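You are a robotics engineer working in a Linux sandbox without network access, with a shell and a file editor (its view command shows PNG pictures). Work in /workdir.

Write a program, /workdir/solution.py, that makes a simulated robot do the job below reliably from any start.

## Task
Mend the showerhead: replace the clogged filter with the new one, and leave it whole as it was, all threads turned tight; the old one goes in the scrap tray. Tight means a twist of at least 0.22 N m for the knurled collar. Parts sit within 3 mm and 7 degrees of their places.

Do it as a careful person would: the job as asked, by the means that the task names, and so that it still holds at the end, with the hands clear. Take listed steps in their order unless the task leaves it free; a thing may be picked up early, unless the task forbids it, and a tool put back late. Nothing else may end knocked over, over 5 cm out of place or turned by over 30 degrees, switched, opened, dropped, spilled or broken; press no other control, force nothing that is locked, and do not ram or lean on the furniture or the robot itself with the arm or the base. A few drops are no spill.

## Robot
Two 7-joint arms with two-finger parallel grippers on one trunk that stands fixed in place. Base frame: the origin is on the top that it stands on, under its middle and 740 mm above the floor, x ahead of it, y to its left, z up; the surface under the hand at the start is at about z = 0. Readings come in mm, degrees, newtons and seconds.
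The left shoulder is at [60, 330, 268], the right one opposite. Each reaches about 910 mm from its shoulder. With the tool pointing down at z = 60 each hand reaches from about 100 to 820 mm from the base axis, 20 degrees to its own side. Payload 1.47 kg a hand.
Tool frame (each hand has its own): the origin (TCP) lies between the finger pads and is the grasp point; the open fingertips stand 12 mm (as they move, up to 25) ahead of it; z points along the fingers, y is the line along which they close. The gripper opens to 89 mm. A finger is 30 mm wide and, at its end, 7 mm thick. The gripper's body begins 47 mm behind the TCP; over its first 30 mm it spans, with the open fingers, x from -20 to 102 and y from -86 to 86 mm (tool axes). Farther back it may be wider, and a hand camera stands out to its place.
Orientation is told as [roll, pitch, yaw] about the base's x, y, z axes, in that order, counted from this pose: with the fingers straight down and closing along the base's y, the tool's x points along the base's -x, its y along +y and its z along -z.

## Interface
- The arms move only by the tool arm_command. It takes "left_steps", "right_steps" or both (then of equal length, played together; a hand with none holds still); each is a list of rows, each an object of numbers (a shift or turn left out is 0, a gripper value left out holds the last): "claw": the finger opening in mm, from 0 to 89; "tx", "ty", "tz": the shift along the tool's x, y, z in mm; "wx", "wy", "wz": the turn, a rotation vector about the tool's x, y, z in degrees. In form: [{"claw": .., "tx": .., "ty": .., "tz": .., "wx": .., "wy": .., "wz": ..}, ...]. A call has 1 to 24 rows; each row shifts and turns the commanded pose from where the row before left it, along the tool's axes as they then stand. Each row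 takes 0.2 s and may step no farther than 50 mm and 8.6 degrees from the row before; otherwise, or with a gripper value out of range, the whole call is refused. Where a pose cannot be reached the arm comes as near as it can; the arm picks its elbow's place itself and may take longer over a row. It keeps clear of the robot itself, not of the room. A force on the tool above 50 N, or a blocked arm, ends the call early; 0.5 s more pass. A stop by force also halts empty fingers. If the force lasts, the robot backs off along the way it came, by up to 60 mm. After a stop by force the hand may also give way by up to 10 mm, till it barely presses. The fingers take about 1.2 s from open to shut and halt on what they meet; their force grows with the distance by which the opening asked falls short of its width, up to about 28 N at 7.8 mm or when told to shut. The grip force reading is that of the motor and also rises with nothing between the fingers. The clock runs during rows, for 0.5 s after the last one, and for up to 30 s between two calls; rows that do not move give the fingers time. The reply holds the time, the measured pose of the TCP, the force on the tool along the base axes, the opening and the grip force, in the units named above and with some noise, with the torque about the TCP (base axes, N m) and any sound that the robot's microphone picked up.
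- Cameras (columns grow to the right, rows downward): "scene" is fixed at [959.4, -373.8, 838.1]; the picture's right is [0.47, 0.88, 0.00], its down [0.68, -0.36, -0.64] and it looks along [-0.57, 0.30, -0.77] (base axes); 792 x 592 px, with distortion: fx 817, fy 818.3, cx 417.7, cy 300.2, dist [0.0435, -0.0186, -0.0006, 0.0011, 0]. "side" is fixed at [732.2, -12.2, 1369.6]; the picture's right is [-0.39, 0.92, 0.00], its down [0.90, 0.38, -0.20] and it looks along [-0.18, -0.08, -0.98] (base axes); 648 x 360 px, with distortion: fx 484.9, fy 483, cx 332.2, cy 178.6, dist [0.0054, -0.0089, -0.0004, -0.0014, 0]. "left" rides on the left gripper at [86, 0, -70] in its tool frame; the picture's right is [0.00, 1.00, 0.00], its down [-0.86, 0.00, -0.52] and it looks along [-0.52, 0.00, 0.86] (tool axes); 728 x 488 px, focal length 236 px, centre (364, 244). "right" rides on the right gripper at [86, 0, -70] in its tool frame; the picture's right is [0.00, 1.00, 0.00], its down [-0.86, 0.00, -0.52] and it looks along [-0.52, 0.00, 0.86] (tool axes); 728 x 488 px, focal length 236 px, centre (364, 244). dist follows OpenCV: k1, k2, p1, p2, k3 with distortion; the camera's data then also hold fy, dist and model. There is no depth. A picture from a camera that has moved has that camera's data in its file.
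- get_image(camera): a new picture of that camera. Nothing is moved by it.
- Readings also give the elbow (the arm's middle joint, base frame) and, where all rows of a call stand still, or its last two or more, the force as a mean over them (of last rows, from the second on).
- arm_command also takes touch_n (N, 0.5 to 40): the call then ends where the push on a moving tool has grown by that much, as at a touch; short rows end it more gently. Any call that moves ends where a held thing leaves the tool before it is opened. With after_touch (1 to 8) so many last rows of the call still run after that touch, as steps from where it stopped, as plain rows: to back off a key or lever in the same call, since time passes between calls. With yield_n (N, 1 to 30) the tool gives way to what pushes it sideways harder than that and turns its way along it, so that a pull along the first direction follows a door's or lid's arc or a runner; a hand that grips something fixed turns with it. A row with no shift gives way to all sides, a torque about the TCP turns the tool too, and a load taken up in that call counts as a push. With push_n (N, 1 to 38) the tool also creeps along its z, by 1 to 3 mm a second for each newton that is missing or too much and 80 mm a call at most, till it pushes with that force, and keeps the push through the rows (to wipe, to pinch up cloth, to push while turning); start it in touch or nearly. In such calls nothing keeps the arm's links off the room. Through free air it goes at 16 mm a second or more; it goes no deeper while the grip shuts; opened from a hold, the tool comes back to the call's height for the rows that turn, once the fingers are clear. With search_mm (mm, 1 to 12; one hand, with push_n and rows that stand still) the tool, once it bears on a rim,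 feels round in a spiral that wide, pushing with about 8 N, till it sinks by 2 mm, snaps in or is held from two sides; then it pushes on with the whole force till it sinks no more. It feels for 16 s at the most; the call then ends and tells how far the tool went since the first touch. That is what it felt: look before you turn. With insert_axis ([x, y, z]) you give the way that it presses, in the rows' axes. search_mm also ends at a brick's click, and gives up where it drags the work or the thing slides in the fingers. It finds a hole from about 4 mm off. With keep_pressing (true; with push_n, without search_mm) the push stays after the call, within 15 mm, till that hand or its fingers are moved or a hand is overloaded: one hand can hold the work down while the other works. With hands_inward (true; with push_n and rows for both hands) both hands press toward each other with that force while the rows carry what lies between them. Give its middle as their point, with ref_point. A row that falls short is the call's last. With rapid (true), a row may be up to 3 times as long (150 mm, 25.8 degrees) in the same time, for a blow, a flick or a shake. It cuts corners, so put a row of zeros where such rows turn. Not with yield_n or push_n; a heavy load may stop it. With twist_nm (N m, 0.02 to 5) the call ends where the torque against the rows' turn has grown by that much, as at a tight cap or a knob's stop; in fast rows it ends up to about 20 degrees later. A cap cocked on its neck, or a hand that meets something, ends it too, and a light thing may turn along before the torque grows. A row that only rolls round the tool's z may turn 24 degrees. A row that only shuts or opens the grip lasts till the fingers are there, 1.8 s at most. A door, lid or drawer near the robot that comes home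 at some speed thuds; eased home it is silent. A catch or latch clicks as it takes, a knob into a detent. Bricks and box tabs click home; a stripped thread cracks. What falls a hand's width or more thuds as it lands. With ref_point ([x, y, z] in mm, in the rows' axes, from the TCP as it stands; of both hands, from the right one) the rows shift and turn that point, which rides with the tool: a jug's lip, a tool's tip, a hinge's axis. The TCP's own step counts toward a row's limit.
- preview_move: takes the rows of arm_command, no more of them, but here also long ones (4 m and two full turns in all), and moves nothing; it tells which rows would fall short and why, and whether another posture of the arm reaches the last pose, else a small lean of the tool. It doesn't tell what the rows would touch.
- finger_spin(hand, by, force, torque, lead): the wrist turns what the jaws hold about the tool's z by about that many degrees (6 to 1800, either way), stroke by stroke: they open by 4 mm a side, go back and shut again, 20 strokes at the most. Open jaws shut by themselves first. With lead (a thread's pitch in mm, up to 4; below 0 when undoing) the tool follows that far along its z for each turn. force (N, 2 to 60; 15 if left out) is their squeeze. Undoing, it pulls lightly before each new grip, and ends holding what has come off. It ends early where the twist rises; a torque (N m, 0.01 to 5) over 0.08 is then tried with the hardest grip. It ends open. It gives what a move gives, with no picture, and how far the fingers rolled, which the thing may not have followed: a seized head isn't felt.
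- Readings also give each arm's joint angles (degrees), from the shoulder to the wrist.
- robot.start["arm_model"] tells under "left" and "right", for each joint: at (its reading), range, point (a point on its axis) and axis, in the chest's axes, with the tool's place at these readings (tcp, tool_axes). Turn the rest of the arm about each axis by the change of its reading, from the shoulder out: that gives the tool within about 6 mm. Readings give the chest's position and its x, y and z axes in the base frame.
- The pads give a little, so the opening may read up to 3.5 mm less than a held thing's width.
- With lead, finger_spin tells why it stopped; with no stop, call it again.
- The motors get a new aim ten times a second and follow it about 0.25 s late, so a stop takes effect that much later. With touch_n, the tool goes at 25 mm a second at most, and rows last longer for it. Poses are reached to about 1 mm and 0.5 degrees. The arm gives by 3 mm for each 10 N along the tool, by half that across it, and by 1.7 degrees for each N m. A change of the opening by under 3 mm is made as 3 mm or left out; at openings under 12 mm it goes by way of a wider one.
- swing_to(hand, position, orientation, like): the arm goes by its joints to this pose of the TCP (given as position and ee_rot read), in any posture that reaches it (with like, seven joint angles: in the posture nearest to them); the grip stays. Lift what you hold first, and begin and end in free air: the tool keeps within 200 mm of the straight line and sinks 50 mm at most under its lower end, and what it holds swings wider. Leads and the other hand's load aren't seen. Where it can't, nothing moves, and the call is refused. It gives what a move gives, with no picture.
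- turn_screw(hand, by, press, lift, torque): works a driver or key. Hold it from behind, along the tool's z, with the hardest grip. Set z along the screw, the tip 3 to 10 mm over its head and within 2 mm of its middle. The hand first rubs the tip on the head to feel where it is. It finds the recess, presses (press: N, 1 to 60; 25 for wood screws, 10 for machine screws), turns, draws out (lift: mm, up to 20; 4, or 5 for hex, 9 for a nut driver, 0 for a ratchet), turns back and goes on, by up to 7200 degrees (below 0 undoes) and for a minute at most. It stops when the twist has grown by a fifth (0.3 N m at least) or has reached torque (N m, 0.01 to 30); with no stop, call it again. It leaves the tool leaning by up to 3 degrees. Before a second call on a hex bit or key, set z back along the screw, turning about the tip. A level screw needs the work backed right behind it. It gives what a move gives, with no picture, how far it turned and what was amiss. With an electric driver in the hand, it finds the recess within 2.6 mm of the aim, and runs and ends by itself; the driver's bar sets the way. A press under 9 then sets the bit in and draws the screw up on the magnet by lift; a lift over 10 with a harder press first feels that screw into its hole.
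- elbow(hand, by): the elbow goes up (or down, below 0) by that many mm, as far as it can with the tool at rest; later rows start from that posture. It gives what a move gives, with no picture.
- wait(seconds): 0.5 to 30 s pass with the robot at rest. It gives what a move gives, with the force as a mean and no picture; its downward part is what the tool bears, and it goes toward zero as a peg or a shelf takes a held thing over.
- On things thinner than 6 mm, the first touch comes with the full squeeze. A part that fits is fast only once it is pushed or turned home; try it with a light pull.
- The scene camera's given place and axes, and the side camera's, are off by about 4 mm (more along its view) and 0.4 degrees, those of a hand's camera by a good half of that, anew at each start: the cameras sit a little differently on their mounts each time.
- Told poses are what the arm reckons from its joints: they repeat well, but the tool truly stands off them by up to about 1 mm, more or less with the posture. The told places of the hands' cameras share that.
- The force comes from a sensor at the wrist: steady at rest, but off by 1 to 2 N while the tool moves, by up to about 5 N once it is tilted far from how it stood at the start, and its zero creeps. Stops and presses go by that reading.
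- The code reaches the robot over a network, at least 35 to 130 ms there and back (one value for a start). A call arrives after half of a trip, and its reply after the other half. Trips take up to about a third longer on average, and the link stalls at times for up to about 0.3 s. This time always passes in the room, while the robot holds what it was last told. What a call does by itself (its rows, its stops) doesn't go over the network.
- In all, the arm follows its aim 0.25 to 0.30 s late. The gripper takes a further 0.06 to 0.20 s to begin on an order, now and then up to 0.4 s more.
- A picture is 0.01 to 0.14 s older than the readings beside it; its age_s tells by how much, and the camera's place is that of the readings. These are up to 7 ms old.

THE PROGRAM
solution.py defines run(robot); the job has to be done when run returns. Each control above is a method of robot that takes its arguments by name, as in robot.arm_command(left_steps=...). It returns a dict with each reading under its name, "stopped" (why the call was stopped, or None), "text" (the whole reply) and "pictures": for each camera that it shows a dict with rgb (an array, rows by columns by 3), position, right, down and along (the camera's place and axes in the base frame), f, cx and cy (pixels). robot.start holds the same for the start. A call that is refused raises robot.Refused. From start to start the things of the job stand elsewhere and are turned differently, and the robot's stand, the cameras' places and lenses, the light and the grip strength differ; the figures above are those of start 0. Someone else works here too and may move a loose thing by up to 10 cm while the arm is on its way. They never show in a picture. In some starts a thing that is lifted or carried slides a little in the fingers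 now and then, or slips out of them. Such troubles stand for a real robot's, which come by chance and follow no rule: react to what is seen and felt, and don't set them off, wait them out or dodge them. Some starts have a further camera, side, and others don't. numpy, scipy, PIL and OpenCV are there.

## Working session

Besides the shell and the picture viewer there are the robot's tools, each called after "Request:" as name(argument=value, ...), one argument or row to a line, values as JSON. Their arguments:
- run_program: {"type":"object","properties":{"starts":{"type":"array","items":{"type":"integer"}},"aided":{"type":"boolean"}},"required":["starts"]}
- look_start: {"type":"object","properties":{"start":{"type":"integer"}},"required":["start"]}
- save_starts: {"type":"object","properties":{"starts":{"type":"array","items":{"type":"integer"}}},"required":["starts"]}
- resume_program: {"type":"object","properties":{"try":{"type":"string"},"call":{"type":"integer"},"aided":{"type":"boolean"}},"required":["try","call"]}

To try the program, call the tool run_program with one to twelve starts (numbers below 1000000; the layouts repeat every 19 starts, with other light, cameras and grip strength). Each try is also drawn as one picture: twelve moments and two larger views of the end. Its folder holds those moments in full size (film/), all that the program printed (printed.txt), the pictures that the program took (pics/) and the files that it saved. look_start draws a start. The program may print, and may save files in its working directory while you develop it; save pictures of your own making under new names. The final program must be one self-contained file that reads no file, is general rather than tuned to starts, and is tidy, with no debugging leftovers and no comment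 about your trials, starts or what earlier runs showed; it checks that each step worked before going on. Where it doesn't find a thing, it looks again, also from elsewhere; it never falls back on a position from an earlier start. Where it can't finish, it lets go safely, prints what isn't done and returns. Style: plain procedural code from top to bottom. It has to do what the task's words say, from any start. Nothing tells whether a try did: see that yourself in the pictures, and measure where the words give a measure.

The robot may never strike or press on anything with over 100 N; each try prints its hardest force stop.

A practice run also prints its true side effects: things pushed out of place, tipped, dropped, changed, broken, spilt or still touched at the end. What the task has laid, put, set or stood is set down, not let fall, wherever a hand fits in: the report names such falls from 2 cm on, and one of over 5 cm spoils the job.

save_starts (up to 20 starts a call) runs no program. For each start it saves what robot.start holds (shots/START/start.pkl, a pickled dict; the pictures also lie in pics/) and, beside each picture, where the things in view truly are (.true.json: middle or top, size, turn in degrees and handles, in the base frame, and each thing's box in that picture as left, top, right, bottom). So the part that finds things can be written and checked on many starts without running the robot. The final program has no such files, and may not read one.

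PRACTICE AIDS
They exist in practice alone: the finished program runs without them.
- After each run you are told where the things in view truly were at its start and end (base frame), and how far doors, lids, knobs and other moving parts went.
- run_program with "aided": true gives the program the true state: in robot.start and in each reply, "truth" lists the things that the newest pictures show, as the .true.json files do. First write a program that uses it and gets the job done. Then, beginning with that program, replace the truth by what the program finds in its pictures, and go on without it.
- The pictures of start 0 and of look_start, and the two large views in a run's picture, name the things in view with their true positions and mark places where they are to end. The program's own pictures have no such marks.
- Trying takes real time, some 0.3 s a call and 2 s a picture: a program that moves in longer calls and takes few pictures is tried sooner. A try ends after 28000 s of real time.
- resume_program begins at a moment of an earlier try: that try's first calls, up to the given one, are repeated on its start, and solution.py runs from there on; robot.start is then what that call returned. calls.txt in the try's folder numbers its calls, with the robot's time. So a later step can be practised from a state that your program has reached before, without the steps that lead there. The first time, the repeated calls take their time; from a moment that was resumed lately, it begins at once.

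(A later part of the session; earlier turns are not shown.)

Request:
run_program(
  starts=[0,2],
  aided=true,
)

```text
start 0: the program ran to its end; ended at 670 s after 334 calls; force stops 0; side effects: none; picture: runs/021_start0/film.png
truly, at the start (base frame, mm): new filter middle [269.0, -78.0, 30.0], turned 75.0 degrees; spray face middle [400.0, -75.0, 96.0], turned 0.0 degrees; knurled collar middle [400.0, -75.0, 79.0], turned 0.0 degrees; scrap tray top [696.0, -2.0, 4.0], turned -7.0 degrees; leaflet middle [284.0, 122.0, 133.0], turned 6.0 degrees
truly, at the end (base frame, mm): new filter middle [399.0, -75.0, 74.0], turned -46.0 degrees; spray face middle [400.0, -75.0, 96.0], turned 0.0 degrees; knurled collar middle [400.0, -75.0, 79.0], turned 164.0 degrees; clogged filter middle [694.0, -10.0, 34.0], turned -79.0 degrees; scrap tray top [696.0, -2.0, 4.0], turned -7.0 degrees; leaflet middle [284.0, 122.0, 133.0], turned 6.0 degrees
, 2.2] w 55.9
      move [c304 p57 t594] False [399.4, -74.8, 96.7, 0.2, 0.2, -290.1] goal [399.2, -74.8, 95.3, 0.0, 0.0, 70.0] F [-2.6, -1.4, 5.9] T [-0.06, -0.1, 0.01] w 55.9 
      stroke [c306 p57 t601] [399.1, -75.0, 96.3, 0.0, -0.2, -170.1] aim [399.2, -74.8, 96.3] F [-2.3, -2.6, 2.2] w 55.9
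      move [c307 p57 t605] False [399.3, -74.9, 95.3, 0.0, 0.0, -290.1] goal [399.2, -74.8, 94.6, 0.0, 0.0, 70.0] F [-1.8, -1.3, 3.6] T [-0.02, -0.11, 0.01] w 55.9 
      stroke [c309 p57 t611] [399.3, -75.0, 95.7, 0.1, -0.2, -169.9] aim [399.2, -74.8, 95.6] F [-1.0, 0.0, 1.3] w 55.9
      move [c310 p57 t615] False [399.3, -75.0, 95.1, 0.1, 0.0, -290.3] goal [399.2, -74.8, 93.9, 0.0, 0.0, 70.0] F [-2.1, -0.8, 3.5] T [-0.04, -0.15, 0.02] w 55.9 
      stroke [c312 p57 t621] [399.8, -74.7, 94.9, -0.1, 0.0, -169.9] aim [399.2, -74.8, 94.9] F [1.6, -1.6, 0.6] w 55.9
      move [c313 p57 t625] False [399.1, -75.1, 94.3, -0.1, 0.3, -289.9] goal [399.2, -74.8, 93.3, 0.0, 0.0, 70.0] F [-0.7, -4.0, 3.7] T [0.11, -0.06, 0.01] w 55.9 
      stroke [c315 p57 t632] [399.4, -75.0, 94.8, 0.0, 0.2, -169.9] aim [399.2, -74.8, 94.3] F [1.9, -1.5, 0.6] w 55.9
      move [c316 p57 t636] False [399.2, -74.9, 94.0, 0.0, 0.3, -289.7] goal [399.2, -74.8, 92.6, 0.0, 0.0, 70.0] F [-0.7, -1.9, 3.8] T [0.14, -0.08, -0.03] w 55.9 
      stroke [c318 p57 t642] [399.2, -74.8, 93.8, 0.1, 0.0, -170.1] aim [399.2, -74.8, 93.6] F [-1.1, -0.6, 1.2] w 55.9
      move [c319 p57 t646] False [399.3, -75.0, 93.0, 0.1, 0.2, -289.9] goal [399.2, -74.8, 91.9, 0.0, 0.0, 70.0] F [-1.7, -0.7, 3.6] T [0.17, -0.13, 0.06] w 55.9 
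      stroke [c321 p57 t652] [399.6, -74.8, 92.3, 0.1, -0.1, -170.0] aim [399.2, -74.8, 92.9] F [2.1, -1.4, 0.7] w 55.9
      move [c322 p57 t654] True [399.6, -74.8, 92.2, 0.1, 0.0, -174.9] goal [399.2, -74.8, 91.3, 0.0, 0.0, 70.0] F [-0.2, -0.5, 0.8] T [0.26, 0.06, -0.1] w 55.9 
      stroke [c324 p57 t657] [399.3, -74.9, 93.5, 0.2, 0.1, -170.1] aim [399.2, -74.8, 92.9] F [-1.0, 0.2, 0.7] w 56.7
   down True [0.79] 79 [399.3 -74.8  77.3] TRUE [400.0, -75.0, 79.0] tilt 0 yaw 164.0 TRUE [400.0, -75.0, 96.0] tilt 0 yaw 0.0
The collar is tightened with 0.49 N m.
== [c332 p58 t664] get_clear [] cpu 96
   travel [c334 p58 t670] right [310.0, -230.0, 340.0, 0.0, 0.0, 60.0] off [0.2, -0.3, 0.1, 0.0, -0.1, 0.0] j [-2.0, -43.0, 15.0, 133.0, 10.0, 89.0, 129.0] elb 78
The new filter is in, the showerhead is whole and tight, and the clogged filter is in the scrap tray.
END [c334 p58 t670] cpu 97

start 2: the program ran to its end; ended at 659 s after 351 calls; force stops 0; side effects: none; picture: runs/021_start2/film.png
truly, at the start (base frame, mm): new filter middle [378.0, -42.0, 30.0], turned 43.0 degrees; spray face middle [500.0, -75.0, 96.0], turned 0.0 degrees; knurled collar middle [500.0, -75.0, 79.0], turned 0.0 degrees; scrap tray top [705.0, -99.0, 4.0], turned 22.0 degrees; leaflet middle [508.0, 167.0, 133.0], turned 7.0 degrees
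truly, at the end (base frame, mm): new filter middle [500.0, -74.0, 74.0], turned -73.0 degrees; diffuser disc middle [500.0, -74.0, 102.0], turned 0.0 degrees; spray face middle [500.0, -75.0, 96.0], turned -1.0 degrees; knurled collar middle [500.0, -75.0, 79.0], turned 115.0 degrees; clogged filter middle [707.0, -100.0, 34.0], turned 0.0 degrees; scrap tray top [705.0, -99.0, 4.0], turned 22.0 degrees; leaflet middle [508.0, 167.0, 133.0], turned 7.0 degrees
, 0.0] w 57.7
      move [c318 p59 t583] False [499.5, -75.3, 96.2, 0.1, 0.2, -299.9] goal [499.2, -75.2, 95.3, 0.0, 0.0, 60.0] F [-1.5, -0.4, 3.0] T [-0.02, -0.12, 0.04] w 57.7 
      stroke [c320 p59 t589] [499.4, -75.4, 96.4, 0.2, 0.1, -179.8] aim [499.2, -75.2, 96.3] F [-0.3, 0.0, -0.1] w 57.7
      move [c321 p59 t593] False [499.2, -75.5, 95.4, 0.2, 0.1, -299.9] goal [499.2, -75.2, 94.6, 0.0, 0.0, 60.0] F [-1.3, -0.4, 2.7] T [-0.02, -0.08, 0.04] w 57.7 
      stroke [c323 p59 t600] [499.4, -75.3, 95.3, 0.0, 0.2, -179.8] aim [499.2, -75.2, 95.6] F [-0.7, -0.1, 0.0] w 57.7
      move [c324 p59 t604] False [499.0, -75.5, 94.7, 0.0, 0.2, -300.1] goal [499.2, -75.2, 93.9, 0.0, 0.0, 60.0] F [-2.2, -0.6, 3.8] T [-0.01, 0.04, -0.03] w 57.7 
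      stroke [c326 p59 t610] [499.1, -75.2, 95.1, 0.0, 0.2, -179.9] aim [499.2, -75.2, 94.9] F [-0.4, 0.0, -0.3] w 58.0
      move [c327 p59 t614] False [499.2, -75.2, 94.3, 0.1, 0.2, -300.0] goal [499.2, -75.2, 93.3, 0.0, 0.0, 60.0] F [-1.3, 0.0, 2.9] T [0.05, -0.11, 0.02] w 58.0 
      stroke [c329 p59 t620] [499.3, -75.1, 93.9, 0.0, 0.1, -179.8] aim [499.2, -75.2, 94.3] F [-0.6, -0.2, 0.0] w 58.0
      move [c330 p59 t624] False [499.0, -75.4, 93.0, 0.1, 0.1, -300.1] goal [499.2, -75.2, 92.6, 0.0, 0.0, 60.0] F [-1.0, 0.1, 2.3] T [-0.08, -0.09, 0.01] w 58.0 
      stroke [c332 p59 t630] [499.5, -75.1, 93.3, 0.0, 0.0, -180.0] aim [499.2, -75.2, 93.6] F [-0.8, 0.5, 0.0] w 58.0
      move [c333 p59 t634] False [499.0, -75.4, 92.5, 0.1, 0.3, -300.0] goal [499.2, -75.2, 91.9, 0.0, 0.0, 60.0] F [-1.4, -0.5, 2.8] T [-0.1, -0.12, 0.13] w 58.0 
      stroke [c335 p59 t640] [498.9, -75.1, 92.4, 0.2, 0.1, -179.9] aim [499.2, -75.2, 92.9] F [-1.4, -0.5, 1.0] w 58.0
      move [c336 p59 t641] True [499.1, -75.0, 92.2, 0.2, 0.2, -184.5] goal [499.2, -75.2, 91.3, 0.0, 0.0, 60.0] F [-0.6, 0.8, -0.1] T [-0.17, -0.14, -0.1] w 56.8 
      stroke [c338 p59 t644] [498.8, -75.2, 93.4, 0.2, 0.1, -179.8] aim [499.2, -75.2, 92.9] F [-0.9, -0.5, 0.4] w 57.7
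   down True [0.79] 79 [499.3 -75.1  77.7] TRUE [500.0, -75.0, 79.0] tilt 0 yaw 115.0 TRUE [500.0, -75.0, 96.0] tilt 0 yaw -1.0
The collar is tightened with 0.46 N m.
== [c349 p60 t654] get_clear [] cpu 102
   travel [c351 p60 t659] right [410.0, -230.0, 340.0, 0.0, 0.0, 60.0] off [-0.1, 0.1, 0.4, 0.1, 0.0, -0.0] j [8.0, -22.0, 6.0, 120.0, 2.0, 82.0, 134.0] elb 15
The new filter is in, the showerhead is whole and tight, and the clogged filter is in the scrap tray.
END [c351 p60 t659] cpu 103
```

```bash
cd /workdir; for s in 0 2; do grep -v "^   travel\|stroke\|twist" runs/021_start$s/printed.txt | cut -c1-200 | head -85; done; ls runs/021_start0
```

```text
== [c0 p0 t0] survey [] cpu 1
   head [402.5, -73.8, 0.0] tray [698.0, -4.0, -10.0] leaflet [286.2, 120.0, 6.2] ['scene', 'right', 'left', 'side']
== [c10 p4 t18] search ['new filter'] cpu 11
   spot [c14 p8 t18] new filter 0.66 ([266.0, -76.0, 30.0], [0.0, 0.0, 1.0])
== [c14 p8 t18] choose_hand [] cpu 13
   hand right [ 70. 190.] [60.0, 250.0]
== [c14 p8 t18] calibrate [] cpu 15
   make_way left [310.0, 230.0, 420.0, 0.0, 0.0, 287.0]
      move [c23 p9 t46] False [399.7, -74.6, 120.4, 0.1, 0.0, -299.9] goal [399.4, -75.9, 120.0, 0.0, 0.0, 60.0] F [0.0, 0.0, 0.1] T [0.01, -0.01, 0.0] w 75.9 
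      move [c26 p10 t50] False [400.1, -74.3, 120.3, -0.1, -0.3, -236.6] goal [399.5, -75.3, 120.0, 0.0, 0.0, 123.3] F [-0.2, -0.1, 0.0] T [0.0, -0.04, 0.0] w 75.9 
      move [c29 p11 t54] False [399.9, -73.3, 120.4, -0.2, 0.0, -173.2] goal [400.0, -74.7, 120.0, 0.0, 0.0, 186.7] F [-0.2, 0.1, 0.2] T [-0.01, -0.03, -0.01] w 75.9 
      move [c32 p12 t58] False [400.0, -73.1, 120.9, -0.2, 0.1, -109.9] goal [399.4, -74.2, 120.0, 0.0, 0.0, 250.0] F [-0.3, 0.2, 0.2] T [-0.02, -0.04, -0.01] w 75.9 
   head [399.2, -74.8, 0.0] error [86.04, 0.01, -69.01] [0.84, 0.71, 0.75, 0.82, 0.82] TRUE [400.0, -75.0, 96.0] tilt 0 yaw 0.0
== [c35 p13 t61] bring ['collar', 'table'] cpu 19
      move [c40 p13 t73] False [399.7, -74.9, 93.5, 0.1, -0.2, -290.1] goal [399.2, -74.8, 92.9, 0.0, 0.0, 70.0] F [-0.4, 0.1, 0.1] T [-0.02, -0.06, 0.0] w 68.1 
      move [c65 p13 t154] True [398.7, -75.0, 99.2, 0.2, -0.2, -170.0] goal [399.2, -74.8, 108.3, 0.0, 0.0, 190.0] F [-1.5, 1.5, 0.3] T [-0.19, -0.15, 0.03] w 55.9 
      move [c69 p13 t164] True [398.5, -74.7, 99.1, 0.0, -0.3, -170.0] goal [399.2, -74.8, 108.9, 0.0, 0.0, 190.0] F [0.1, -1.4, -1.9] T [-0.46, -0.16, 0.02] w 55.9 
      move [c73 p13 t176] False [399.8, -74.4, 109.0, -0.3, 0.0, -170.1] goal [399.2, -74.8, 108.9, 0.0, 0.0, 190.0] F [-0.4, 0.0, -0.3] T [0.0, -0.06, -0.01] w 55.9 
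   grip  [c78 p14 t183] collar [0.77, 0.77, 0.77] in hand [1.8, 0.0, 14.2] 0.0 change [1.8, 0.0, 0.3] -> [520.9, -74.4, 85.0] TRUE [521.0, -75.0, 84.0] tilt 0 yaw 115.0
      move [c80 p14 t190] True [518.9, -74.9, 25.0, 0.0, 0.0, -170.0] goal [519.2, -74.8, 14.1, 0.0, 0.0, 190.0] F [-0.6, 0.0, 0.5] T [0.03, -0.02, -0.01] w 55.9 [520.6, -74.6, 10.8]
   sight [c83 p15 t192] collar right [0.83] table [520.5, -74.7, 10.5] [0.01, 0.0, 1.0] TRUE [521.0, -75.0, 10.0] tilt 0 yaw 115.0
== [c84 p15 t195] bring ['face', 'table'] cpu 23
   sight [c90 p16 t203] face right [0.84] head [400.8, -74.8, 96.3] [-0.0, 0.0, 1.0] TRUE [401.0, -75.0, 96.0] tilt 0 yaw -1.0
      move [c92 p16 t206] False [400.8, -75.0, 116.2, 0.1, -0.1, -229.9] goal [400.8, -74.8, 116.2, 0.0, 0.0, 130.0] F [-0.6, -0.1, 0.2] T [0.01, -0.09, -0.02] w 63.2 
   grip  [c98 p17 t215] face [0.81, 0.81, 0.81] in hand [-0.0, -0.0, 19.8] -0.2 change [0.1, -0.0, -0.1] -> [471.4, -171.1, 90.6] TRUE [472.0, -171.0, 91.0] tilt 0 yaw -1.0
      move [c100 p17 t222] True [472.3, -170.7, 35.2, 0.0, -0.1, -229.9] goal [471.3, -170.9, 25.1, 0.0, -0.2, -229.9] F [-0.8, -0.1, 0.6] T [-0.01, -0.09, -0.02] w 43.7 [472.3, -170.6, 15.4]
   sight [c103 p18 t225] face right [0.83] table [472.1, -170.5, 15.2] [-0.0, 0.0, 1.0] TRUE [473.0, -171.0, 15.0] tilt 0 yaw -1.0
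== [c104 p18 t229] bring ['disc', 'table'] cpu 29
   sight [c109 p19 t234] disc right [0.95] head [399.8, -75.4, 101.6] [0.0, -0.0, 1.0] TRUE [400.0, -75.0, 102.0] tilt 0 yaw 0.0
      move [c111 p19 t238] False [400.0, -75.1, 122.1, 0.1, -0.1, -229.9] goal [399.8, -75.4, 122.4, 0.0, 0.0, 130.0] F [-0.4, -0.2, 0.0] T [0.03, -0.06, -0.02] w 53.6 
   grip  [c117 p20 t246] disc [0.89, 0.89, 0.89] in hand [-0.1, 0.1, 20.8] 0.0 change [-0.3, 0.1, 0.2] -> [303.1, -170.4, 78.8] TRUE [304.0, -170.0, 79.0] tilt 0 yaw -1.0
      move [c119 p20 t253] True [303.9, -170.9, 25.0, 0.1, -0.1, -229.9] goal [303.1, -170.6, 15.0, 0.0, 0.1, -229.9] F [-0.8, -0.4, 0.6] T [0.03, -0.11, -0.02] w 35.1 [303.7, -170.8, 4.2]
   sight [c122 p21 t255] disc right [0.95] table [303.8, -170.7, 4.5] [0.0, -0.0, 1.0] TRUE [304.0, -171.0, 5.0] tilt 0 yaw -1.0
== [c123 p21 t258] bring ['old filter', 'tray'] cpu 35
   sight [c128 p22 t264] old filter right [0.7, 0.71] head [399.0, -74.6, 74.0] [0.0, -0.0, 1.0] TRUE [400.0, -75.0, 74.0] tilt 0 yaw 0.0
      move [c130 p22 t268] False [399.1, -74.9, 107.5, 0.1, -0.1, -229.9] goal [399.0, -74.6, 107.3, 0.0, 0.0, 130.0] F [-0.7, -0.1, 0.1] T [0.01, -0.12, -0.01] w 54.3 
   grip  [c136 p23 t278] old filter [0.49, 0.54, 0.64] in hand [-7.7, 0.1, 45.9] -4.3 change [-7.5, 0.1, 12.4] -> [673.5, 4.6, 92.6] TRUE [679.0, -2.0, 105.0] tilt 0 yaw 0.0
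Trouble: the old filter has slid in the fingers.
   grip  [c143 p26 t288] old filter [0.61, 0.61, 0.69] in hand [-7.5, 0.1, 45.6] -4.3 change [0.2, 0.1, -0.3] -> [698.0, -4.9, 105.2] TRUE [693.0, -12.0, 116.0] tilt 4 yaw -80.0
      move [c147 p28 t296] False [691.0, -12.4, 68.9, 0.1, -4.3, -310.1] goal [690.9, -12.6, 69.2, 0.0, -4.3, -309.9] F [-0.9, -0.3, -0.2] T [0.03, -0.12, -0.02] w 34.1 [697.9, -3.9, 24.0]
   sight [c150 p29 t298] old filter right [0.72] tray [693.2, -9.7, 34.0] [0.0, 0.0, 1.0] TRUE [694.0, -10.0, 34.0] tilt 0 yaw -79.0
== [c151 p29 t301] put_together [] cpu 46
   sight [c156 p30 t309] new filter right [0.83] table [268.0, -78.3, 30.0] [0.0, 0.0, 1.0] TRUE [269.0, -78.0, 30.0] tilt 0 yaw 75.0
      move [c158 p30 t314] False [268.1, -78.1, 63.7, -0.2, -0.1, -230.0] goal [268.0, -78.3, 63.4, 0.0, 0.0, 130.0] F [-0.8, -0.4, 0.4] T [0.05, -0.12, 0.0] w 53.6 
   sight [c160 p31 t315] new filter right [0.77] table [267.7, -78.0, 30.1] [-0.0, -0.0, 1.0] TRUE [269.0, -78.0, 30.0] tilt 0 yaw 75.0
   grip  [c166 p32 t324] new filter [0.17, 0.19, 0.41] in hand [-0.3, -0.7, 57.6] 23.7 change [0.1, -0.7, 23.8] -> [371.8, -39.9, 134.9] TRUE [372.0, -41.0, 159.0] tilt 0 yaw 74.0
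Trouble: the new filter has turned in the fingers.
   grip  [c171 p33 t331] new filter [0.36, 0.43, 0.68] in hand [-2.6, -0.3, 38.0] -1.4 change [-2.4, 0.3, -19.6] -> [363.6, -31.9, 175.3] TRUE [365.0, -33.0, 180.0] tilt 24 yaw 72.0
Trouble: the new filter has turned in the fingers.
   grip  [c175 p34 t338] new filter [0.16, 0.18, 0.36] in hand [-0.4, -0.7, 58.2] 23.7 change [2.2, -0.3, 20.1] -> [372.2, -41.6, 138.0] TRUE [373.0, -43.0, 162.0] tilt 1 yaw 74.0
Trouble: the new filter has turned in the fingers.
   grip  [c180 p35 t345] new filter [0.42, 0.49, 0.72] in hand [-1.1, -0.0, 36.7] 1.3 change [-0.7, 0.6, -21.4] -> [351.9, -48.7, 177.1] TRUE [353.0, -49.0, 178.0] tilt 22 yaw 92.0
Trouble: the new filter has turned in the fingers.
   grip  [c185 p36 t356] new filter [0.69, 0.69, 0.69] in hand [-0.8, 0.0, 36.3] 1.3 change [0.3, 0.0, -0.4] -> [442.8, -67.0, 158.2] TRUE [443.0, -67.0, 158.0] tilt 1 yaw -46.0
      move [c187 p36 t367] True [399.0, -74.9, 110.4, -0.2, 1.5, 9.9] goal [399.2, -74.8, 106.3, 0.0, 1.3, -350.0] F [-1.1, -0.3, 0.5] T [-0.01, -0.12, -0.01] w 33.3 [398.9, -75.0, 74.1]
   sight [c190 p37 t369] new filter right [0.72, 0.74] head [399.2, -74.9, 73.9] [0.0, -0.0, 1.0] TRUE [399.0, -75.0, 74.0] tilt 0 yaw -46.0
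   sight [c197 p38 t385] disc right [0.97] table [303.4, -171.2, 4.5] [0.0, -0.0, 1.0] TRUE [304.0, -171.0, 5.0] tilt 0 yaw -1.0
      move [c199 p38 t391] False [303.7, -171.0, 25.8, 0.2, 0.2, -289.7] goal [303.4, -171.2, 25.3, 0.0, 0.0, -289.9] F [-1.1, -0.1, 0.0] T [0.0, -0.16, 0.0] w 54.3 
   sight [c201 p39 t392] disc right [0.65] table [303.5, -170.6, 4.5] [-0.0, -0.0, 1.0] TRUE [304.0, -171.0, 5.0] tilt 0 yaw -1.0
   grip  [c208 p40 t407] disc [0.86, 0.86, 0.86] in hand [-0.3, -0.0, 21.3] 0.4 change [0.0, -0.0, 0.1] -> [443.3, -66.2, 132.5] TRUE [444.0, -66.0, 133.0] tilt 0 yaw -61.0
   sight [c210 p41 t411] new filter right [0.76, 0.76] head [398.3, -75.2, 74.0] [-0.0, 0.0, 1.0] TRUE [399.0, -75.0, 74.0] tilt 0 yaw -46.0
      move [c212 p41 t417] True [398.9, -74.8, 122.7, 0.0, 0.4, 10.3] goal [399.0, -74.8, 118.8, 0.0, 0.4, -349.7] F [-1.3, -0.4, 1.2] T [0.03, -0.21, -0.01] w 35.1 [399.1, -74.8, 101.4]
   sight [c215 p42 t420] disc right [0.93] head [398.8, -74.7, 101.5] [-0.0, 0.0, 1.0] TRUE [400.0, -75.0, 102.0] tilt 0 yaw -62.0
   sight [c222 p43 t433] face right [0.84] table [472.5, -170.8, 15.2] [-0.0, 0.0, 1.0] TRUE [473.0, -171.0, 15.0] tilt 0 yaw -1.0
      move [c224 p43 t439] False [473.2, -171.8, 38.3, 0.1, -14.7, -229.9] goal [473.3, -171.7, 38.2, 0.0, -15.0, -229.9] F [-1.2, 0.0, 0.3] T [-0.02, -0.19, -0.04] w 63.2 
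   sight [c226 p44 t440] face right [0.79] table [472.0, -170.4, 15.1] [-0.0, 0.0, 1.0] TRUE [473.0, -171.0, 15.0] tilt 0 yaw -1.0
   grip  [c232 p45 t450] face [0.11, 0.12, 0.11] in hand [4.2, 0.0, 23.0] -14.9 change [0.0, 0.0, 0.0] -> [369.7, -40.4, 143.1] TRUE [370.0, -40.0, 143.0] tilt 0 yaw -1.0
   grip  [c236 p46 t457] face [0.74, 0.75, 0.78] in hand [4.5, -0.0, 22.8] -14.9 change [0.3, -0.0, -0.2] -> [472.0, -170.9, 90.5] TRUE [472.0, -171.0, 90.0] tilt 0 yaw -1.0
      move [c238 p46 t464] True [473.0, -172.1, 38.4, 0.3, -14.8, -229.9] goal [472.4, -172.2, 28.5, 0.0, -14.9, -229.9] F [-1.3, 0.2, 0.7] T [-0.06, -0.18, -0.03] w 43.7 [472.0, -171.0, 15.3]
   sight [c241 p47 t467] face right [0.79] table [472.1, -170.7, 15.1] [-0.0, 0.0, 1.0] TRUE [472.0, -171.0, 15.0] tilt 0 yaw -1.0
Trouble: the face did not go in.
   sight [c247 p48 t478] face right [0.9] table [471.5, -170.3, 15.2] [0.0, 0.0, 1.0] TRUE [472.0, -171.0, 15.0] tilt 0 yaw -1.0
      move [c249 p48 t483] False [471.9, -170.4, 35.1, 0.1, 0.0, -95.0] goal [471.5, -170.3, 35.2, 0.0, 0.0, -94.9] F [-1.2, -0.1, 0.5] T [0.01, -0.19, -0.01] w 62.4 
   sight [c251 p49 t485] face right [0.81] table [472.0, -170.1, 15.3] [0.0, -0.0, 1.0] TRUE [472.0, -171.0, 15.0] tilt 0 yaw -1.0
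   grip  [c257 p50 t494] face [0.8, 0.83, 0.83] in hand [0.5, 0.0, 19.9] -0.1 change [0.1, 0.0, -0.1] -> [395.6, -119.8, 143.3] TRUE [396.0, -120.0, 143.0] tilt 0 yaw 0.0
   sight [c259 p51 t497] disc right [0.63, 0.71] head [398.8, -74.4, 101.5] [0.0, 0.0, 1.0] TRUE [400.0, -75.0, 102.0] tilt 0 yaw -62.0
      move [c261 p51 t505] True [399.9, -74.6, 116.3, -0.1, -0.1, -94.9] goal [399.1, -75.2, 112.1, 0.0, -0.1, -95.0] F [-0.9, -0.1, 1.2] T [0.01, -0.14, -0.02] w 43.7 [399.9, -74.2, 96.4]
   sight [c264 p52 t508] face right [0.82] head [399.9, -74.4, 96.2] [0.0, 0.0, 1.0] TRUE [400.0, -75.0, 96.0] tilt 0 yaw 0.0
   sight [c270 p53 t516] collar right [0.78] table [520.5, -74.7, 10.3] [0.01, 0.0, 1.0] TRUE [521.0, -75.0, 10.0] tilt 0 yaw 115.0
      move [c272 p53 t522] False [520.4, -74.2, 23.5, 0.0, 0.2, -155.0] goal [520.5, -74.7, 24.2, 0.0, 0.0, -155.0] F [-0.8, 0.1, 0.6] T [-0.04, -0.12, -0.02] w 75.9 
   sight [c274 p54 t523] collar right [0.8] table [520.4, -74.7, 10.4] [0.01, 0.0, 1.0] TRUE [521.0, -75.0, 10.0] tilt 0 yaw 115.0
   grip  [c280 p55 t532] collar [0.77, 0.77, 0.77] in hand [-0.6, 0.0, 13.9] 0.6 change [-0.2, 0.0, 0.3] -> [395.4, -120.0, 138.0] TRUE [396.0, -121.0, 138.0] tilt 0 yaw 175.0
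   sight [c282 p56 t535] face right [0.8] head [399.6, -74.1, 96.2] [0.0, -0.0, 1.0] TRUE [400.0, -75.0, 96.0] tilt 0 yaw 0.0
      move [c284 p56 t543] True [399.2, -74.1, 98.9, 0.1, 0.7, -95.1] goal [399.2, -74.3, 94.9, 0.0, 0.6, -95.0] F [-1.1, 0.0, 0.8] T [-0.06, -0.12, -0.01] w 58.0 [399.2, -74.5, 85.0]
   sight [c287 p57 t545] collar right [0.72, 0.72] head [399.3, -74.4, 85.0] [0.0, 0.0, 1.0] TRUE [400.0, -75.0, 85.0] tilt 0 yaw 175.0
== [c0 p0 t0] survey [] cpu 1
   head [497.5, -75.0, 0.0] tray [706.0, -100.0, 22.5] leaflet [511.2, 165.0, 6.2] ['scene', 'right', 'left', 'side']
== [c11 p4 t18] search ['new filter'] cpu 11
   spot [c15 p8 t18] new filter 0.68 ([374.0, -39.0, 30.0], [0.0, 0.0, 1.0])
== [c15 p8 t18] choose_hand [] cpu 14
   hand right [ 60. 180.] [50.0, 240.0]
== [c15 p8 t18] calibrate [] cpu 16
      move [c22 p9 t41] False [496.9, -76.3, 119.6, 0.0, 0.3, -309.9] goal [497.7, -76.6, 120.0, 0.0, 0.0, 50.0] F [-0.2, 0.4, 0.0] T [-0.06, -0.03, 0.0] w 75.9 
      move [c25 p10 t45] False [496.9, -76.5, 119.2, 0.3, 0.0, -246.7] goal [497.6, -76.5, 120.0, 0.0, 0.0, 113.3] F [-0.5, 0.1, 0.1] T [-0.01, -0.07, 0.0] w 75.9 
      move [c28 p11 t49] False [499.3, -77.5, 119.7, 0.1, -0.1, -183.2] goal [499.7, -77.3, 120.0, 0.0, 0.0, 176.7] F [-0.3, 0.0, 0.2] T [0.0, -0.05, 0.0] w 75.9 
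      move [c31 p12 t53] False [500.5, -75.6, 119.6, -0.1, 0.0, -120.0] goal [501.5, -75.4, 120.0, 0.0, 0.0, 240.0] F [-0.1, 0.0, -0.1] T [0.01, -0.01, 0.0] w 75.9 
   head [499.2, -75.2, 0.0] error [83.39, -0.98, -67.55] [0.88, 0.82, 0.77, 0.79, 0.73] TRUE [500.0, -75.0, 96.0] tilt 0 yaw 0.0
== [c34 p13 t56] bring ['collar', 'table'] cpu 18
      move [c40 p13 t69] False [499.4, -75.5, 92.9, 0.2, -0.1, -299.8] goal [499.2, -75.2, 92.9, 0.0, 0.0, 60.0] F [-0.4, -0.1, 0.0] T [0.01, -0.06, 0.0] w 68.0 
      move [c65 p13 t145] True [499.6, -75.2, 98.5, 0.0, -0.1, -179.7] goal [499.2, -75.2, 108.3, 0.0, 0.0, 180.0] F [-0.1, 0.1, 0.1] T [0.01, -0.07, 0.04] w 58.0 
      move [c69 p13 t156] True [499.3, -75.0, 99.3, 0.0, -0.2, -180.0] goal [499.2, -75.2, 108.9, 0.0, 0.0, 180.0] F [-0.1, 0.1, 0.2] T [-0.04, -0.01, 0.03] w 58.0 
      move [c73 p13 t168] False [499.6, -75.4, 109.3, 0.2, 0.1, -179.9] goal [499.2, -75.2, 108.9, 0.0, 0.0, 180.0] F [0.0, 0.1, -0.4] T [-0.01, 0.0, 0.0] w 58.0 
   grip  [c77 p14 t173] collar [0.81, 0.81, 0.81] in hand [0.0, -0.1, 14.0] 0.0 change [0.0, -0.1, 0.0] -> [403.7, -172.1, 85.3] TRUE [404.0, -172.0, 85.0] tilt 0 yaw 125.0
      move [c79 p14 t179] True [403.9, -171.1, 24.3, 0.2, 0.1, -179.9] goal [403.2, -171.2, 14.1, 0.0, 0.0, 180.0] F [0.2, 0.6, 0.5] T [-0.07, 0.0, 0.01] w 57.7 [403.9, -171.1, 10.3]
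   sight [c82 p15 t182] collar right [0.79] table [403.8, -171.1, 10.5] [0.0, -0.0, 1.0] TRUE [404.0, -171.0, 10.0] tilt 0 yaw 125.0
== [c83 p15 t185] bring ['face', 'table'] cpu 23
   sight [c88 p16 t191] face right [0.85] head [498.5, -75.1, 96.2] [-0.0, 0.0, 1.0] TRUE [499.0, -75.0, 96.0] tilt 0 yaw -1.0
      move [c90 p16 t195] False [498.3, -75.0, 115.7, 0.1, -0.1, -240.2] goal [498.5, -75.1, 116.2, 0.0, 0.0, 120.0] F [-0.4, 0.2, 0.2] T [-0.04, -0.06, 0.01] w 62.7 
   grip  [c96 p17 t203] face [0.78, 0.78, 0.78] in hand [0.2, -0.1, 19.7] -0.2 change [0.0, -0.1, 0.2] -> [571.4, -171.2, 90.1] TRUE [572.0, -171.0, 90.0] tilt 0 yaw -1.0
      move [c98 p17 t210] True [571.7, -170.3, 35.2, 0.1, -0.2, -240.1] goal [571.2, -171.1, 24.7, 0.0, -0.2, -240.2] F [0.0, 0.0, 0.3] T [0.0, 0.01, 0.0] w 44.0 [571.8, -170.4, 15.5]
   sight [c101 p18 t213] face right [0.81] table [571.3, -170.3, 15.3] [0.0, 0.0, 1.0] TRUE [572.0, -171.0, 15.0] tilt 0 yaw -1.0
== [c102 p18 t216] bring ['disc', 'table'] cpu 28
   sight [c107 p19 t222] disc right [0.93] head [499.6, -75.5, 101.6] [0.0, -0.0, 1.0] TRUE [500.0, -75.0, 102.0] tilt 0 yaw 0.0
      move [c109 p19 t226] False [499.7, -76.0, 122.2, 0.1, -0.1, -240.1] goal [499.6, -75.5, 122.4, 0.0, 0.0, 120.0] F [0.1, -0.1, 0.1] T [0.0, 0.01, 0.01] w 54.0 
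   grip  [c115 p20 t234] disc [0.8, 0.83, 0.86] in hand [-0.7, -0.0, 21.0] 0.1 change [-0.3, -0.0, 0.4] -> [595.5, -3.1, 79.0] TRUE [596.0, -3.0, 79.0] tilt 0 yaw 0.0
      move [c117 p20 t240] True [596.4, -3.4, 25.5, -0.2, 0.1, -240.2] goal [595.4, -3.5, 15.1, 0.0, 0.1, -240.1] F [-0.1, 0.2, 0.5] T [0.01, -0.03, 0.02] w 36.1 [596.1, -2.7, 4.5]
   sight [c120 p21 t243] disc right [0.95] table [595.6, -2.9, 4.6] [0.0, -0.01, 1.0] TRUE [596.0, -3.0, 5.0] tilt 0 yaw 0.0
== [c121 p21 t246] bring ['old filter', 'tray'] cpu 34
   sight [c126 p22 t252] old filter right [0.75, 0.76] head [499.3, -74.7, 74.0] [0.0, -0.0, 1.0] TRUE [500.0, -75.0, 74.0] tilt 0 yaw 0.0
      move [c128 p22 t256] False [499.6, -74.6, 107.1, 0.2, -0.3, -240.2] goal [499.3, -74.7, 107.3, 0.0, 0.0, 120.0] F [-0.3, -0.1, 0.0] T [0.02, -0.05, 0.01] w 54.0 
   grip  [c134 p23 t266] old filter [0.62, 0.63, 0.64] in hand [-0.8, -0.0, 33.9] -0.1 change [-1.0, -0.0, 0.8] -> [705.5, -98.7, 103.6] TRUE [706.0, -100.0, 104.0] tilt 0 yaw 0.0
      move [c138 p25 t273] True [706.3, -99.3, 67.2, 0.0, -0.1, -240.1] goal [706.0, -100.0, 57.1, 0.0, -0.1, -240.2] F [0.0, 0.3, 0.4] T [-0.03, -0.03, 0.01] w 33.9 [705.9, -98.5, 33.3]
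   sight [c141 p26 t275] old filter right [0.73] tray [706.2, -99.0, 34.0] [0.0, -0.0, 1.0] TRUE [707.0, -100.0, 34.0] tilt 0 yaw 0.0
== [c142 p26 t278] put_together [] cpu 41
   make_way left [310.0, 280.0, 420.0, -0.0, 0.0, 298.0]
   sight [c149 p27 t290] new filter right [0.8] table [377.6, -41.7, 30.1] [-0.0, -0.0, 1.0] TRUE [378.0, -42.0, 30.0] tilt 0 yaw 43.0
      move [c151 p27 t295] False [377.4, -41.5, 63.9, 0.0, -0.2, -240.1] goal [377.6, -41.7, 63.4, 0.0, 0.0, 120.0] F [0.0, 0.1, 0.1] T [-0.02, 0.0, 0.01] w 53.5 
   sight [c153 p28 t296] new filter right [0.78] table [377.1, -41.5, 30.2] [0.0, -0.0, 1.0] TRUE [378.0, -42.0, 30.0] tilt 0 yaw 43.0
   grip  [c159 p29 t304] new filter [0.28, 0.28, 0.32] in hand [-0.2, 0.0, 33.9] -0.0 change [0.0, 0.0, 0.0] -> [477.0, -36.4, 158.3] TRUE [478.0, -37.0, 158.0] tilt 0 yaw 43.0
   grip  [c163 p30 t311] new filter [0.76, 0.76, 0.76] in hand [0.2, -0.0, 33.6] -0.0 change [0.3, -0.0, -0.4] -> [379.0, -51.7, 105.5] TRUE [380.0, -52.0, 105.0] tilt 0 yaw 43.0
      move [c165 p30 t317] True [379.8, -51.3, 64.2, 0.0, -0.2, -240.0] goal [379.3, -51.3, 53.9, 0.0, -0.0, -240.1] F [0.0, 0.5, 0.3] T [-0.08, -0.03, 0.01] w 33.6 [379.9, -51.3, 30.6]
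   sight [c168 p31 t320] new filter right [0.78] table [379.7, -51.0, 30.1] [0.0, -0.0, 1.0] TRUE [381.0, -51.0, 30.0] tilt 0 yaw 43.0
Trouble: the new filter did not go in.
   sight [c174 p32 t327] new filter right [0.82] table [379.7, -51.4, 30.1] [-0.0, -0.0, 1.0] TRUE [381.0, -51.0, 30.0] tilt 0 yaw 43.0
      move [c176 p32 t332] False [379.7, -51.7, 63.4, 0.0, 0.2, -240.1] goal [379.7, -51.4, 63.4, 0.0, 0.0, -240.1] F [-0.4, 0.2, -0.1] T [-0.03, -0.05, 0.0] w 54.3 
   sight [c178 p33 t333] new filter right [0.78] table [379.4, -51.1, 30.1] [0.0, -0.0, 1.0] TRUE [381.0, -51.0, 30.0] tilt 0 yaw 43.0
   grip  [c184 p34 t341] new filter [0.29, 0.29, 0.32] in hand [-0.9, 0.0, 33.5] 0.4 change [0.0, 0.0, 0.0] -> [477.2, -36.0, 157.7] TRUE [478.0, -36.0, 157.0] tilt 0 yaw 42.0
   grip  [c188 p35 t348] new filter [0.72, 0.73, 0.73] in hand [-0.6, -0.1, 33.5] 0.4 change [0.2, -0.1, -0.0] -> [379.9, -51.7, 105.6] TRUE [381.0, -52.0, 105.0] tilt 0 yaw 42.0
Trouble: something lies on the place.
   grip  [c192 p36 t355] new filter [0.28, 0.28, 0.33] in hand [-0.6, -0.1, 33.5] 0.4 change [0.0, 0.0, 0.0] -> [476.7, -36.1, 157.6] TRUE [477.0, -36.0, 157.0] tilt 0 yaw 42.0
   grip  [c196 p37 t363] new filter [0.7, 0.7, 0.7] in hand [-0.8, -0.1, 33.8] 0.4 change [-0.2, 0.1, 0.3] -> [499.2, -242.3, 105.3] TRUE [500.0, -243.0, 105.0] tilt 0 yaw 42.0
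      move [c198 p37 t369] True [500.3, -242.9, 63.7, 0.2, 0.4, -240.2] goal [499.3, -243.6, 53.5, 0.0, 0.4, -240.1] F [0.0, -0.1, 0.2] T [0.01, -0.04, 0.0] w 33.6 [500.0, -242.5, 29.9]
   sight [c201 p38 t372] new filter right [0.79] table [500.0, -242.4, 30.1] [0.0, -0.0, 1.0] TRUE [501.0, -243.0, 30.0] tilt 0 yaw 42.0
Trouble: the new filter did not go in.
   sight [c207 p39 t379] new filter right [0.84] table [500.3, -242.8, 30.0] [-0.0, -0.0, 1.0] TRUE [501.0, -243.0, 30.0] tilt 0 yaw 42.0
      move [c209 p39 t384] False [500.5, -242.5, 63.6, -0.2, 0.1, -255.0] goal [500.3, -242.8, 63.3, 0.0, 0.0, -255.1] F [-0.1, -0.2, -0.2] T [0.03, -0.02, 0.0] w 54.3 
   sight [c211 p40 t385] new filter right [0.79] table [500.3, -242.2, 30.0] [-0.0, -0.0, 1.0] TRUE [501.0, -243.0, 30.0] tilt 0 yaw 42.0
   grip  [c217 p41 t395] new filter [0.26, 0.27, 0.39] in hand [-0.0, -1.3, 56.8] 23.9 change [0.4, -1.3, 22.9] -> [489.1, -31.8, 135.6] TRUE [488.0, -32.0, 158.0] tilt 0 yaw 42.0
Trouble: the new filter has turned in the fingers.
   grip  [c222 p42 t402] new filter [0.37, 0.37, 0.71] in hand [-0.7, 0.0, 33.9] -0.8 change [-0.7, 1.4, -22.9] -> [466.4, -30.5, 179.1] TRUE [468.0, -31.0, 179.0] tilt 24 yaw 60.0
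Trouble: the new filter has turned in the fingers.
   grip  [c227 p43 t414] new filter [0.42, 0.5, 0.55] in hand [-1.7, -0.1, 36.2] 1.1 change [-1.0, -0.1, 2.2] -> [543.7, -87.0, 155.8] TRUE [543.0, -87.0, 157.0] tilt 2 yaw -74.0
      move [c229 p43 t424] False [499.0, -74.7, 108.9, 0.1, 1.0, -15.1] goal [498.2, -74.8, 106.2, 0.0, 1.1, -375.0] F [-0.8, 0.0, 3.4] T [0.06, 0.04, 0.01] w 33.6 [500.0, -75.0, 72.7]
   sight [c232 p44 t426] new filter right [0.46, 0.51] head [499.5, -75.0, 74.0] [-0.0, -0.0, 1.0] TRUE [499.0, -75.0, 74.0] tilt 0 yaw -74.0
   sight [c238 p45 t436] disc right [0.96] table [595.2, -2.3, 4.5] [0.0, -0.0, 1.0] TRUE [596.0, -3.0, 5.0] tilt 0 yaw 0.0
      move [c240 p45 t441] False [595.1, -3.5, 25.7, -0.1, 0.1, -90.1] goal [595.2, -2.3, 25.3, 0.0, 0.0, -90.1] F [-0.3, 0.0, -0.2] T [0.0, -0.06, 0.01] w 54.3 
   sight [c242 p46 t442] disc right [0.94] table [595.1, -2.7, 4.5] [0.0, 0.01, 1.0] TRUE [596.0, -3.0, 5.0] tilt 0 yaw 0.0
   grip  [c248 p47 t451] disc [0.85, 0.86, 0.87] in hand [0.4, -0.0, 21.6] 0.4 change [-0.2, -0.0, 0.2] -> [499.0, -120.9, 132.2] TRUE [500.0, -121.0, 133.0] tilt 0 yaw 0.0
   sight [c250 p48 t454] new filter right [0.81] head [498.3, -74.5, 74.0] [-0.0, 0.0, 1.0] TRUE [499.0, -75.0, 74.0] tilt 0 yaw -74.0
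      move [c252 p48 t460] True [498.9, -74.9, 122.8, 0.1, 0.5, -90.2] goal [499.2, -75.7, 119.1, 0.0, 0.4, -90.1] F [-0.4, -0.3, 0.6] T [0.01, -0.06, 0.0] w 36.1 [498.9, -74.3, 101.2]
   sight [c255 p49 t462] disc right [0.93] head [498.9, -73.8, 101.6] [-0.0, 0.01, 1.0] TRUE [500.0, -74.0, 102.0] tilt 0 yaw 0.0
   sight [c261 p50 t469] face right [0.9] table [571.2, -170.0, 15.2] [-0.0, 0.0, 1.0] TRUE [572.0, -171.0, 15.0] tilt 0 yaw -1.0
      move [c263 p50 t474] False [570.8, -170.3, 34.7, 0.0, 0.1, -90.2] goal [571.2, -170.0, 35.2, 0.0, 0.0, -90.2] F [-0.6, -0.1, -0.1] T [0.01, -0.1, 0.0] w 62.7 
   sight [c265 p51 t475] face right [0.8] table [571.3, -170.2, 15.2] [-0.0, -0.0, 1.0] TRUE [572.0, -171.0, 15.0] tilt 0 yaw -1.0
   grip  [c271 p52 t484] face [0.81, 0.82, 0.84] in hand [0.2, -0.0, 19.7] 0.1 change [0.2, -0.0, -0.2] -> [498.6, -120.0, 143.3] TRUE [499.0, -120.0, 143.0] tilt 0 yaw -1.0
   sight [c273 p53 t488] disc right [0.54, 0.62] head [498.8, -73.6, 101.5] [0.0, 0.0, 1.0] TRUE [500.0, -74.0, 102.0] tilt 0 yaw 0.0
      move [c275 p53 t496] True [499.5, -74.6, 116.2, 0.0, -0.1, -90.2] goal [499.2, -75.4, 111.8, 0.0, 0.1, -90.2] F [-0.8, -0.5, 0.3] T [0.05, -0.13, 0.01] w 44.0 [499.5, -74.5, 96.5]
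   sight [c278 p54 t498] face right [0.85] head [499.5, -74.7, 96.2] [-0.0, 0.0, 1.0] TRUE [500.0, -75.0, 96.0] tilt 0 yaw -1.0
   sight [c284 p55 t505] collar right [0.71] table [403.2, -170.7, 10.2] [0.0, 0.0, 1.0] TRUE [404.0, -171.0, 10.0] tilt 0 yaw 125.0
      move [c286 p55 t511] False [403.6, -170.4, 24.4, 0.0, -0.1, -90.2] goal [403.2, -170.7, 24.1, 0.0, 0.0, -90.0] F [-0.8, -0.3, -0.2] T [0.04, -0.13, 0.0] w 75.9 
calls.txt
cases.pkl
film
film.png
pics
printed.txt
solution.py
```

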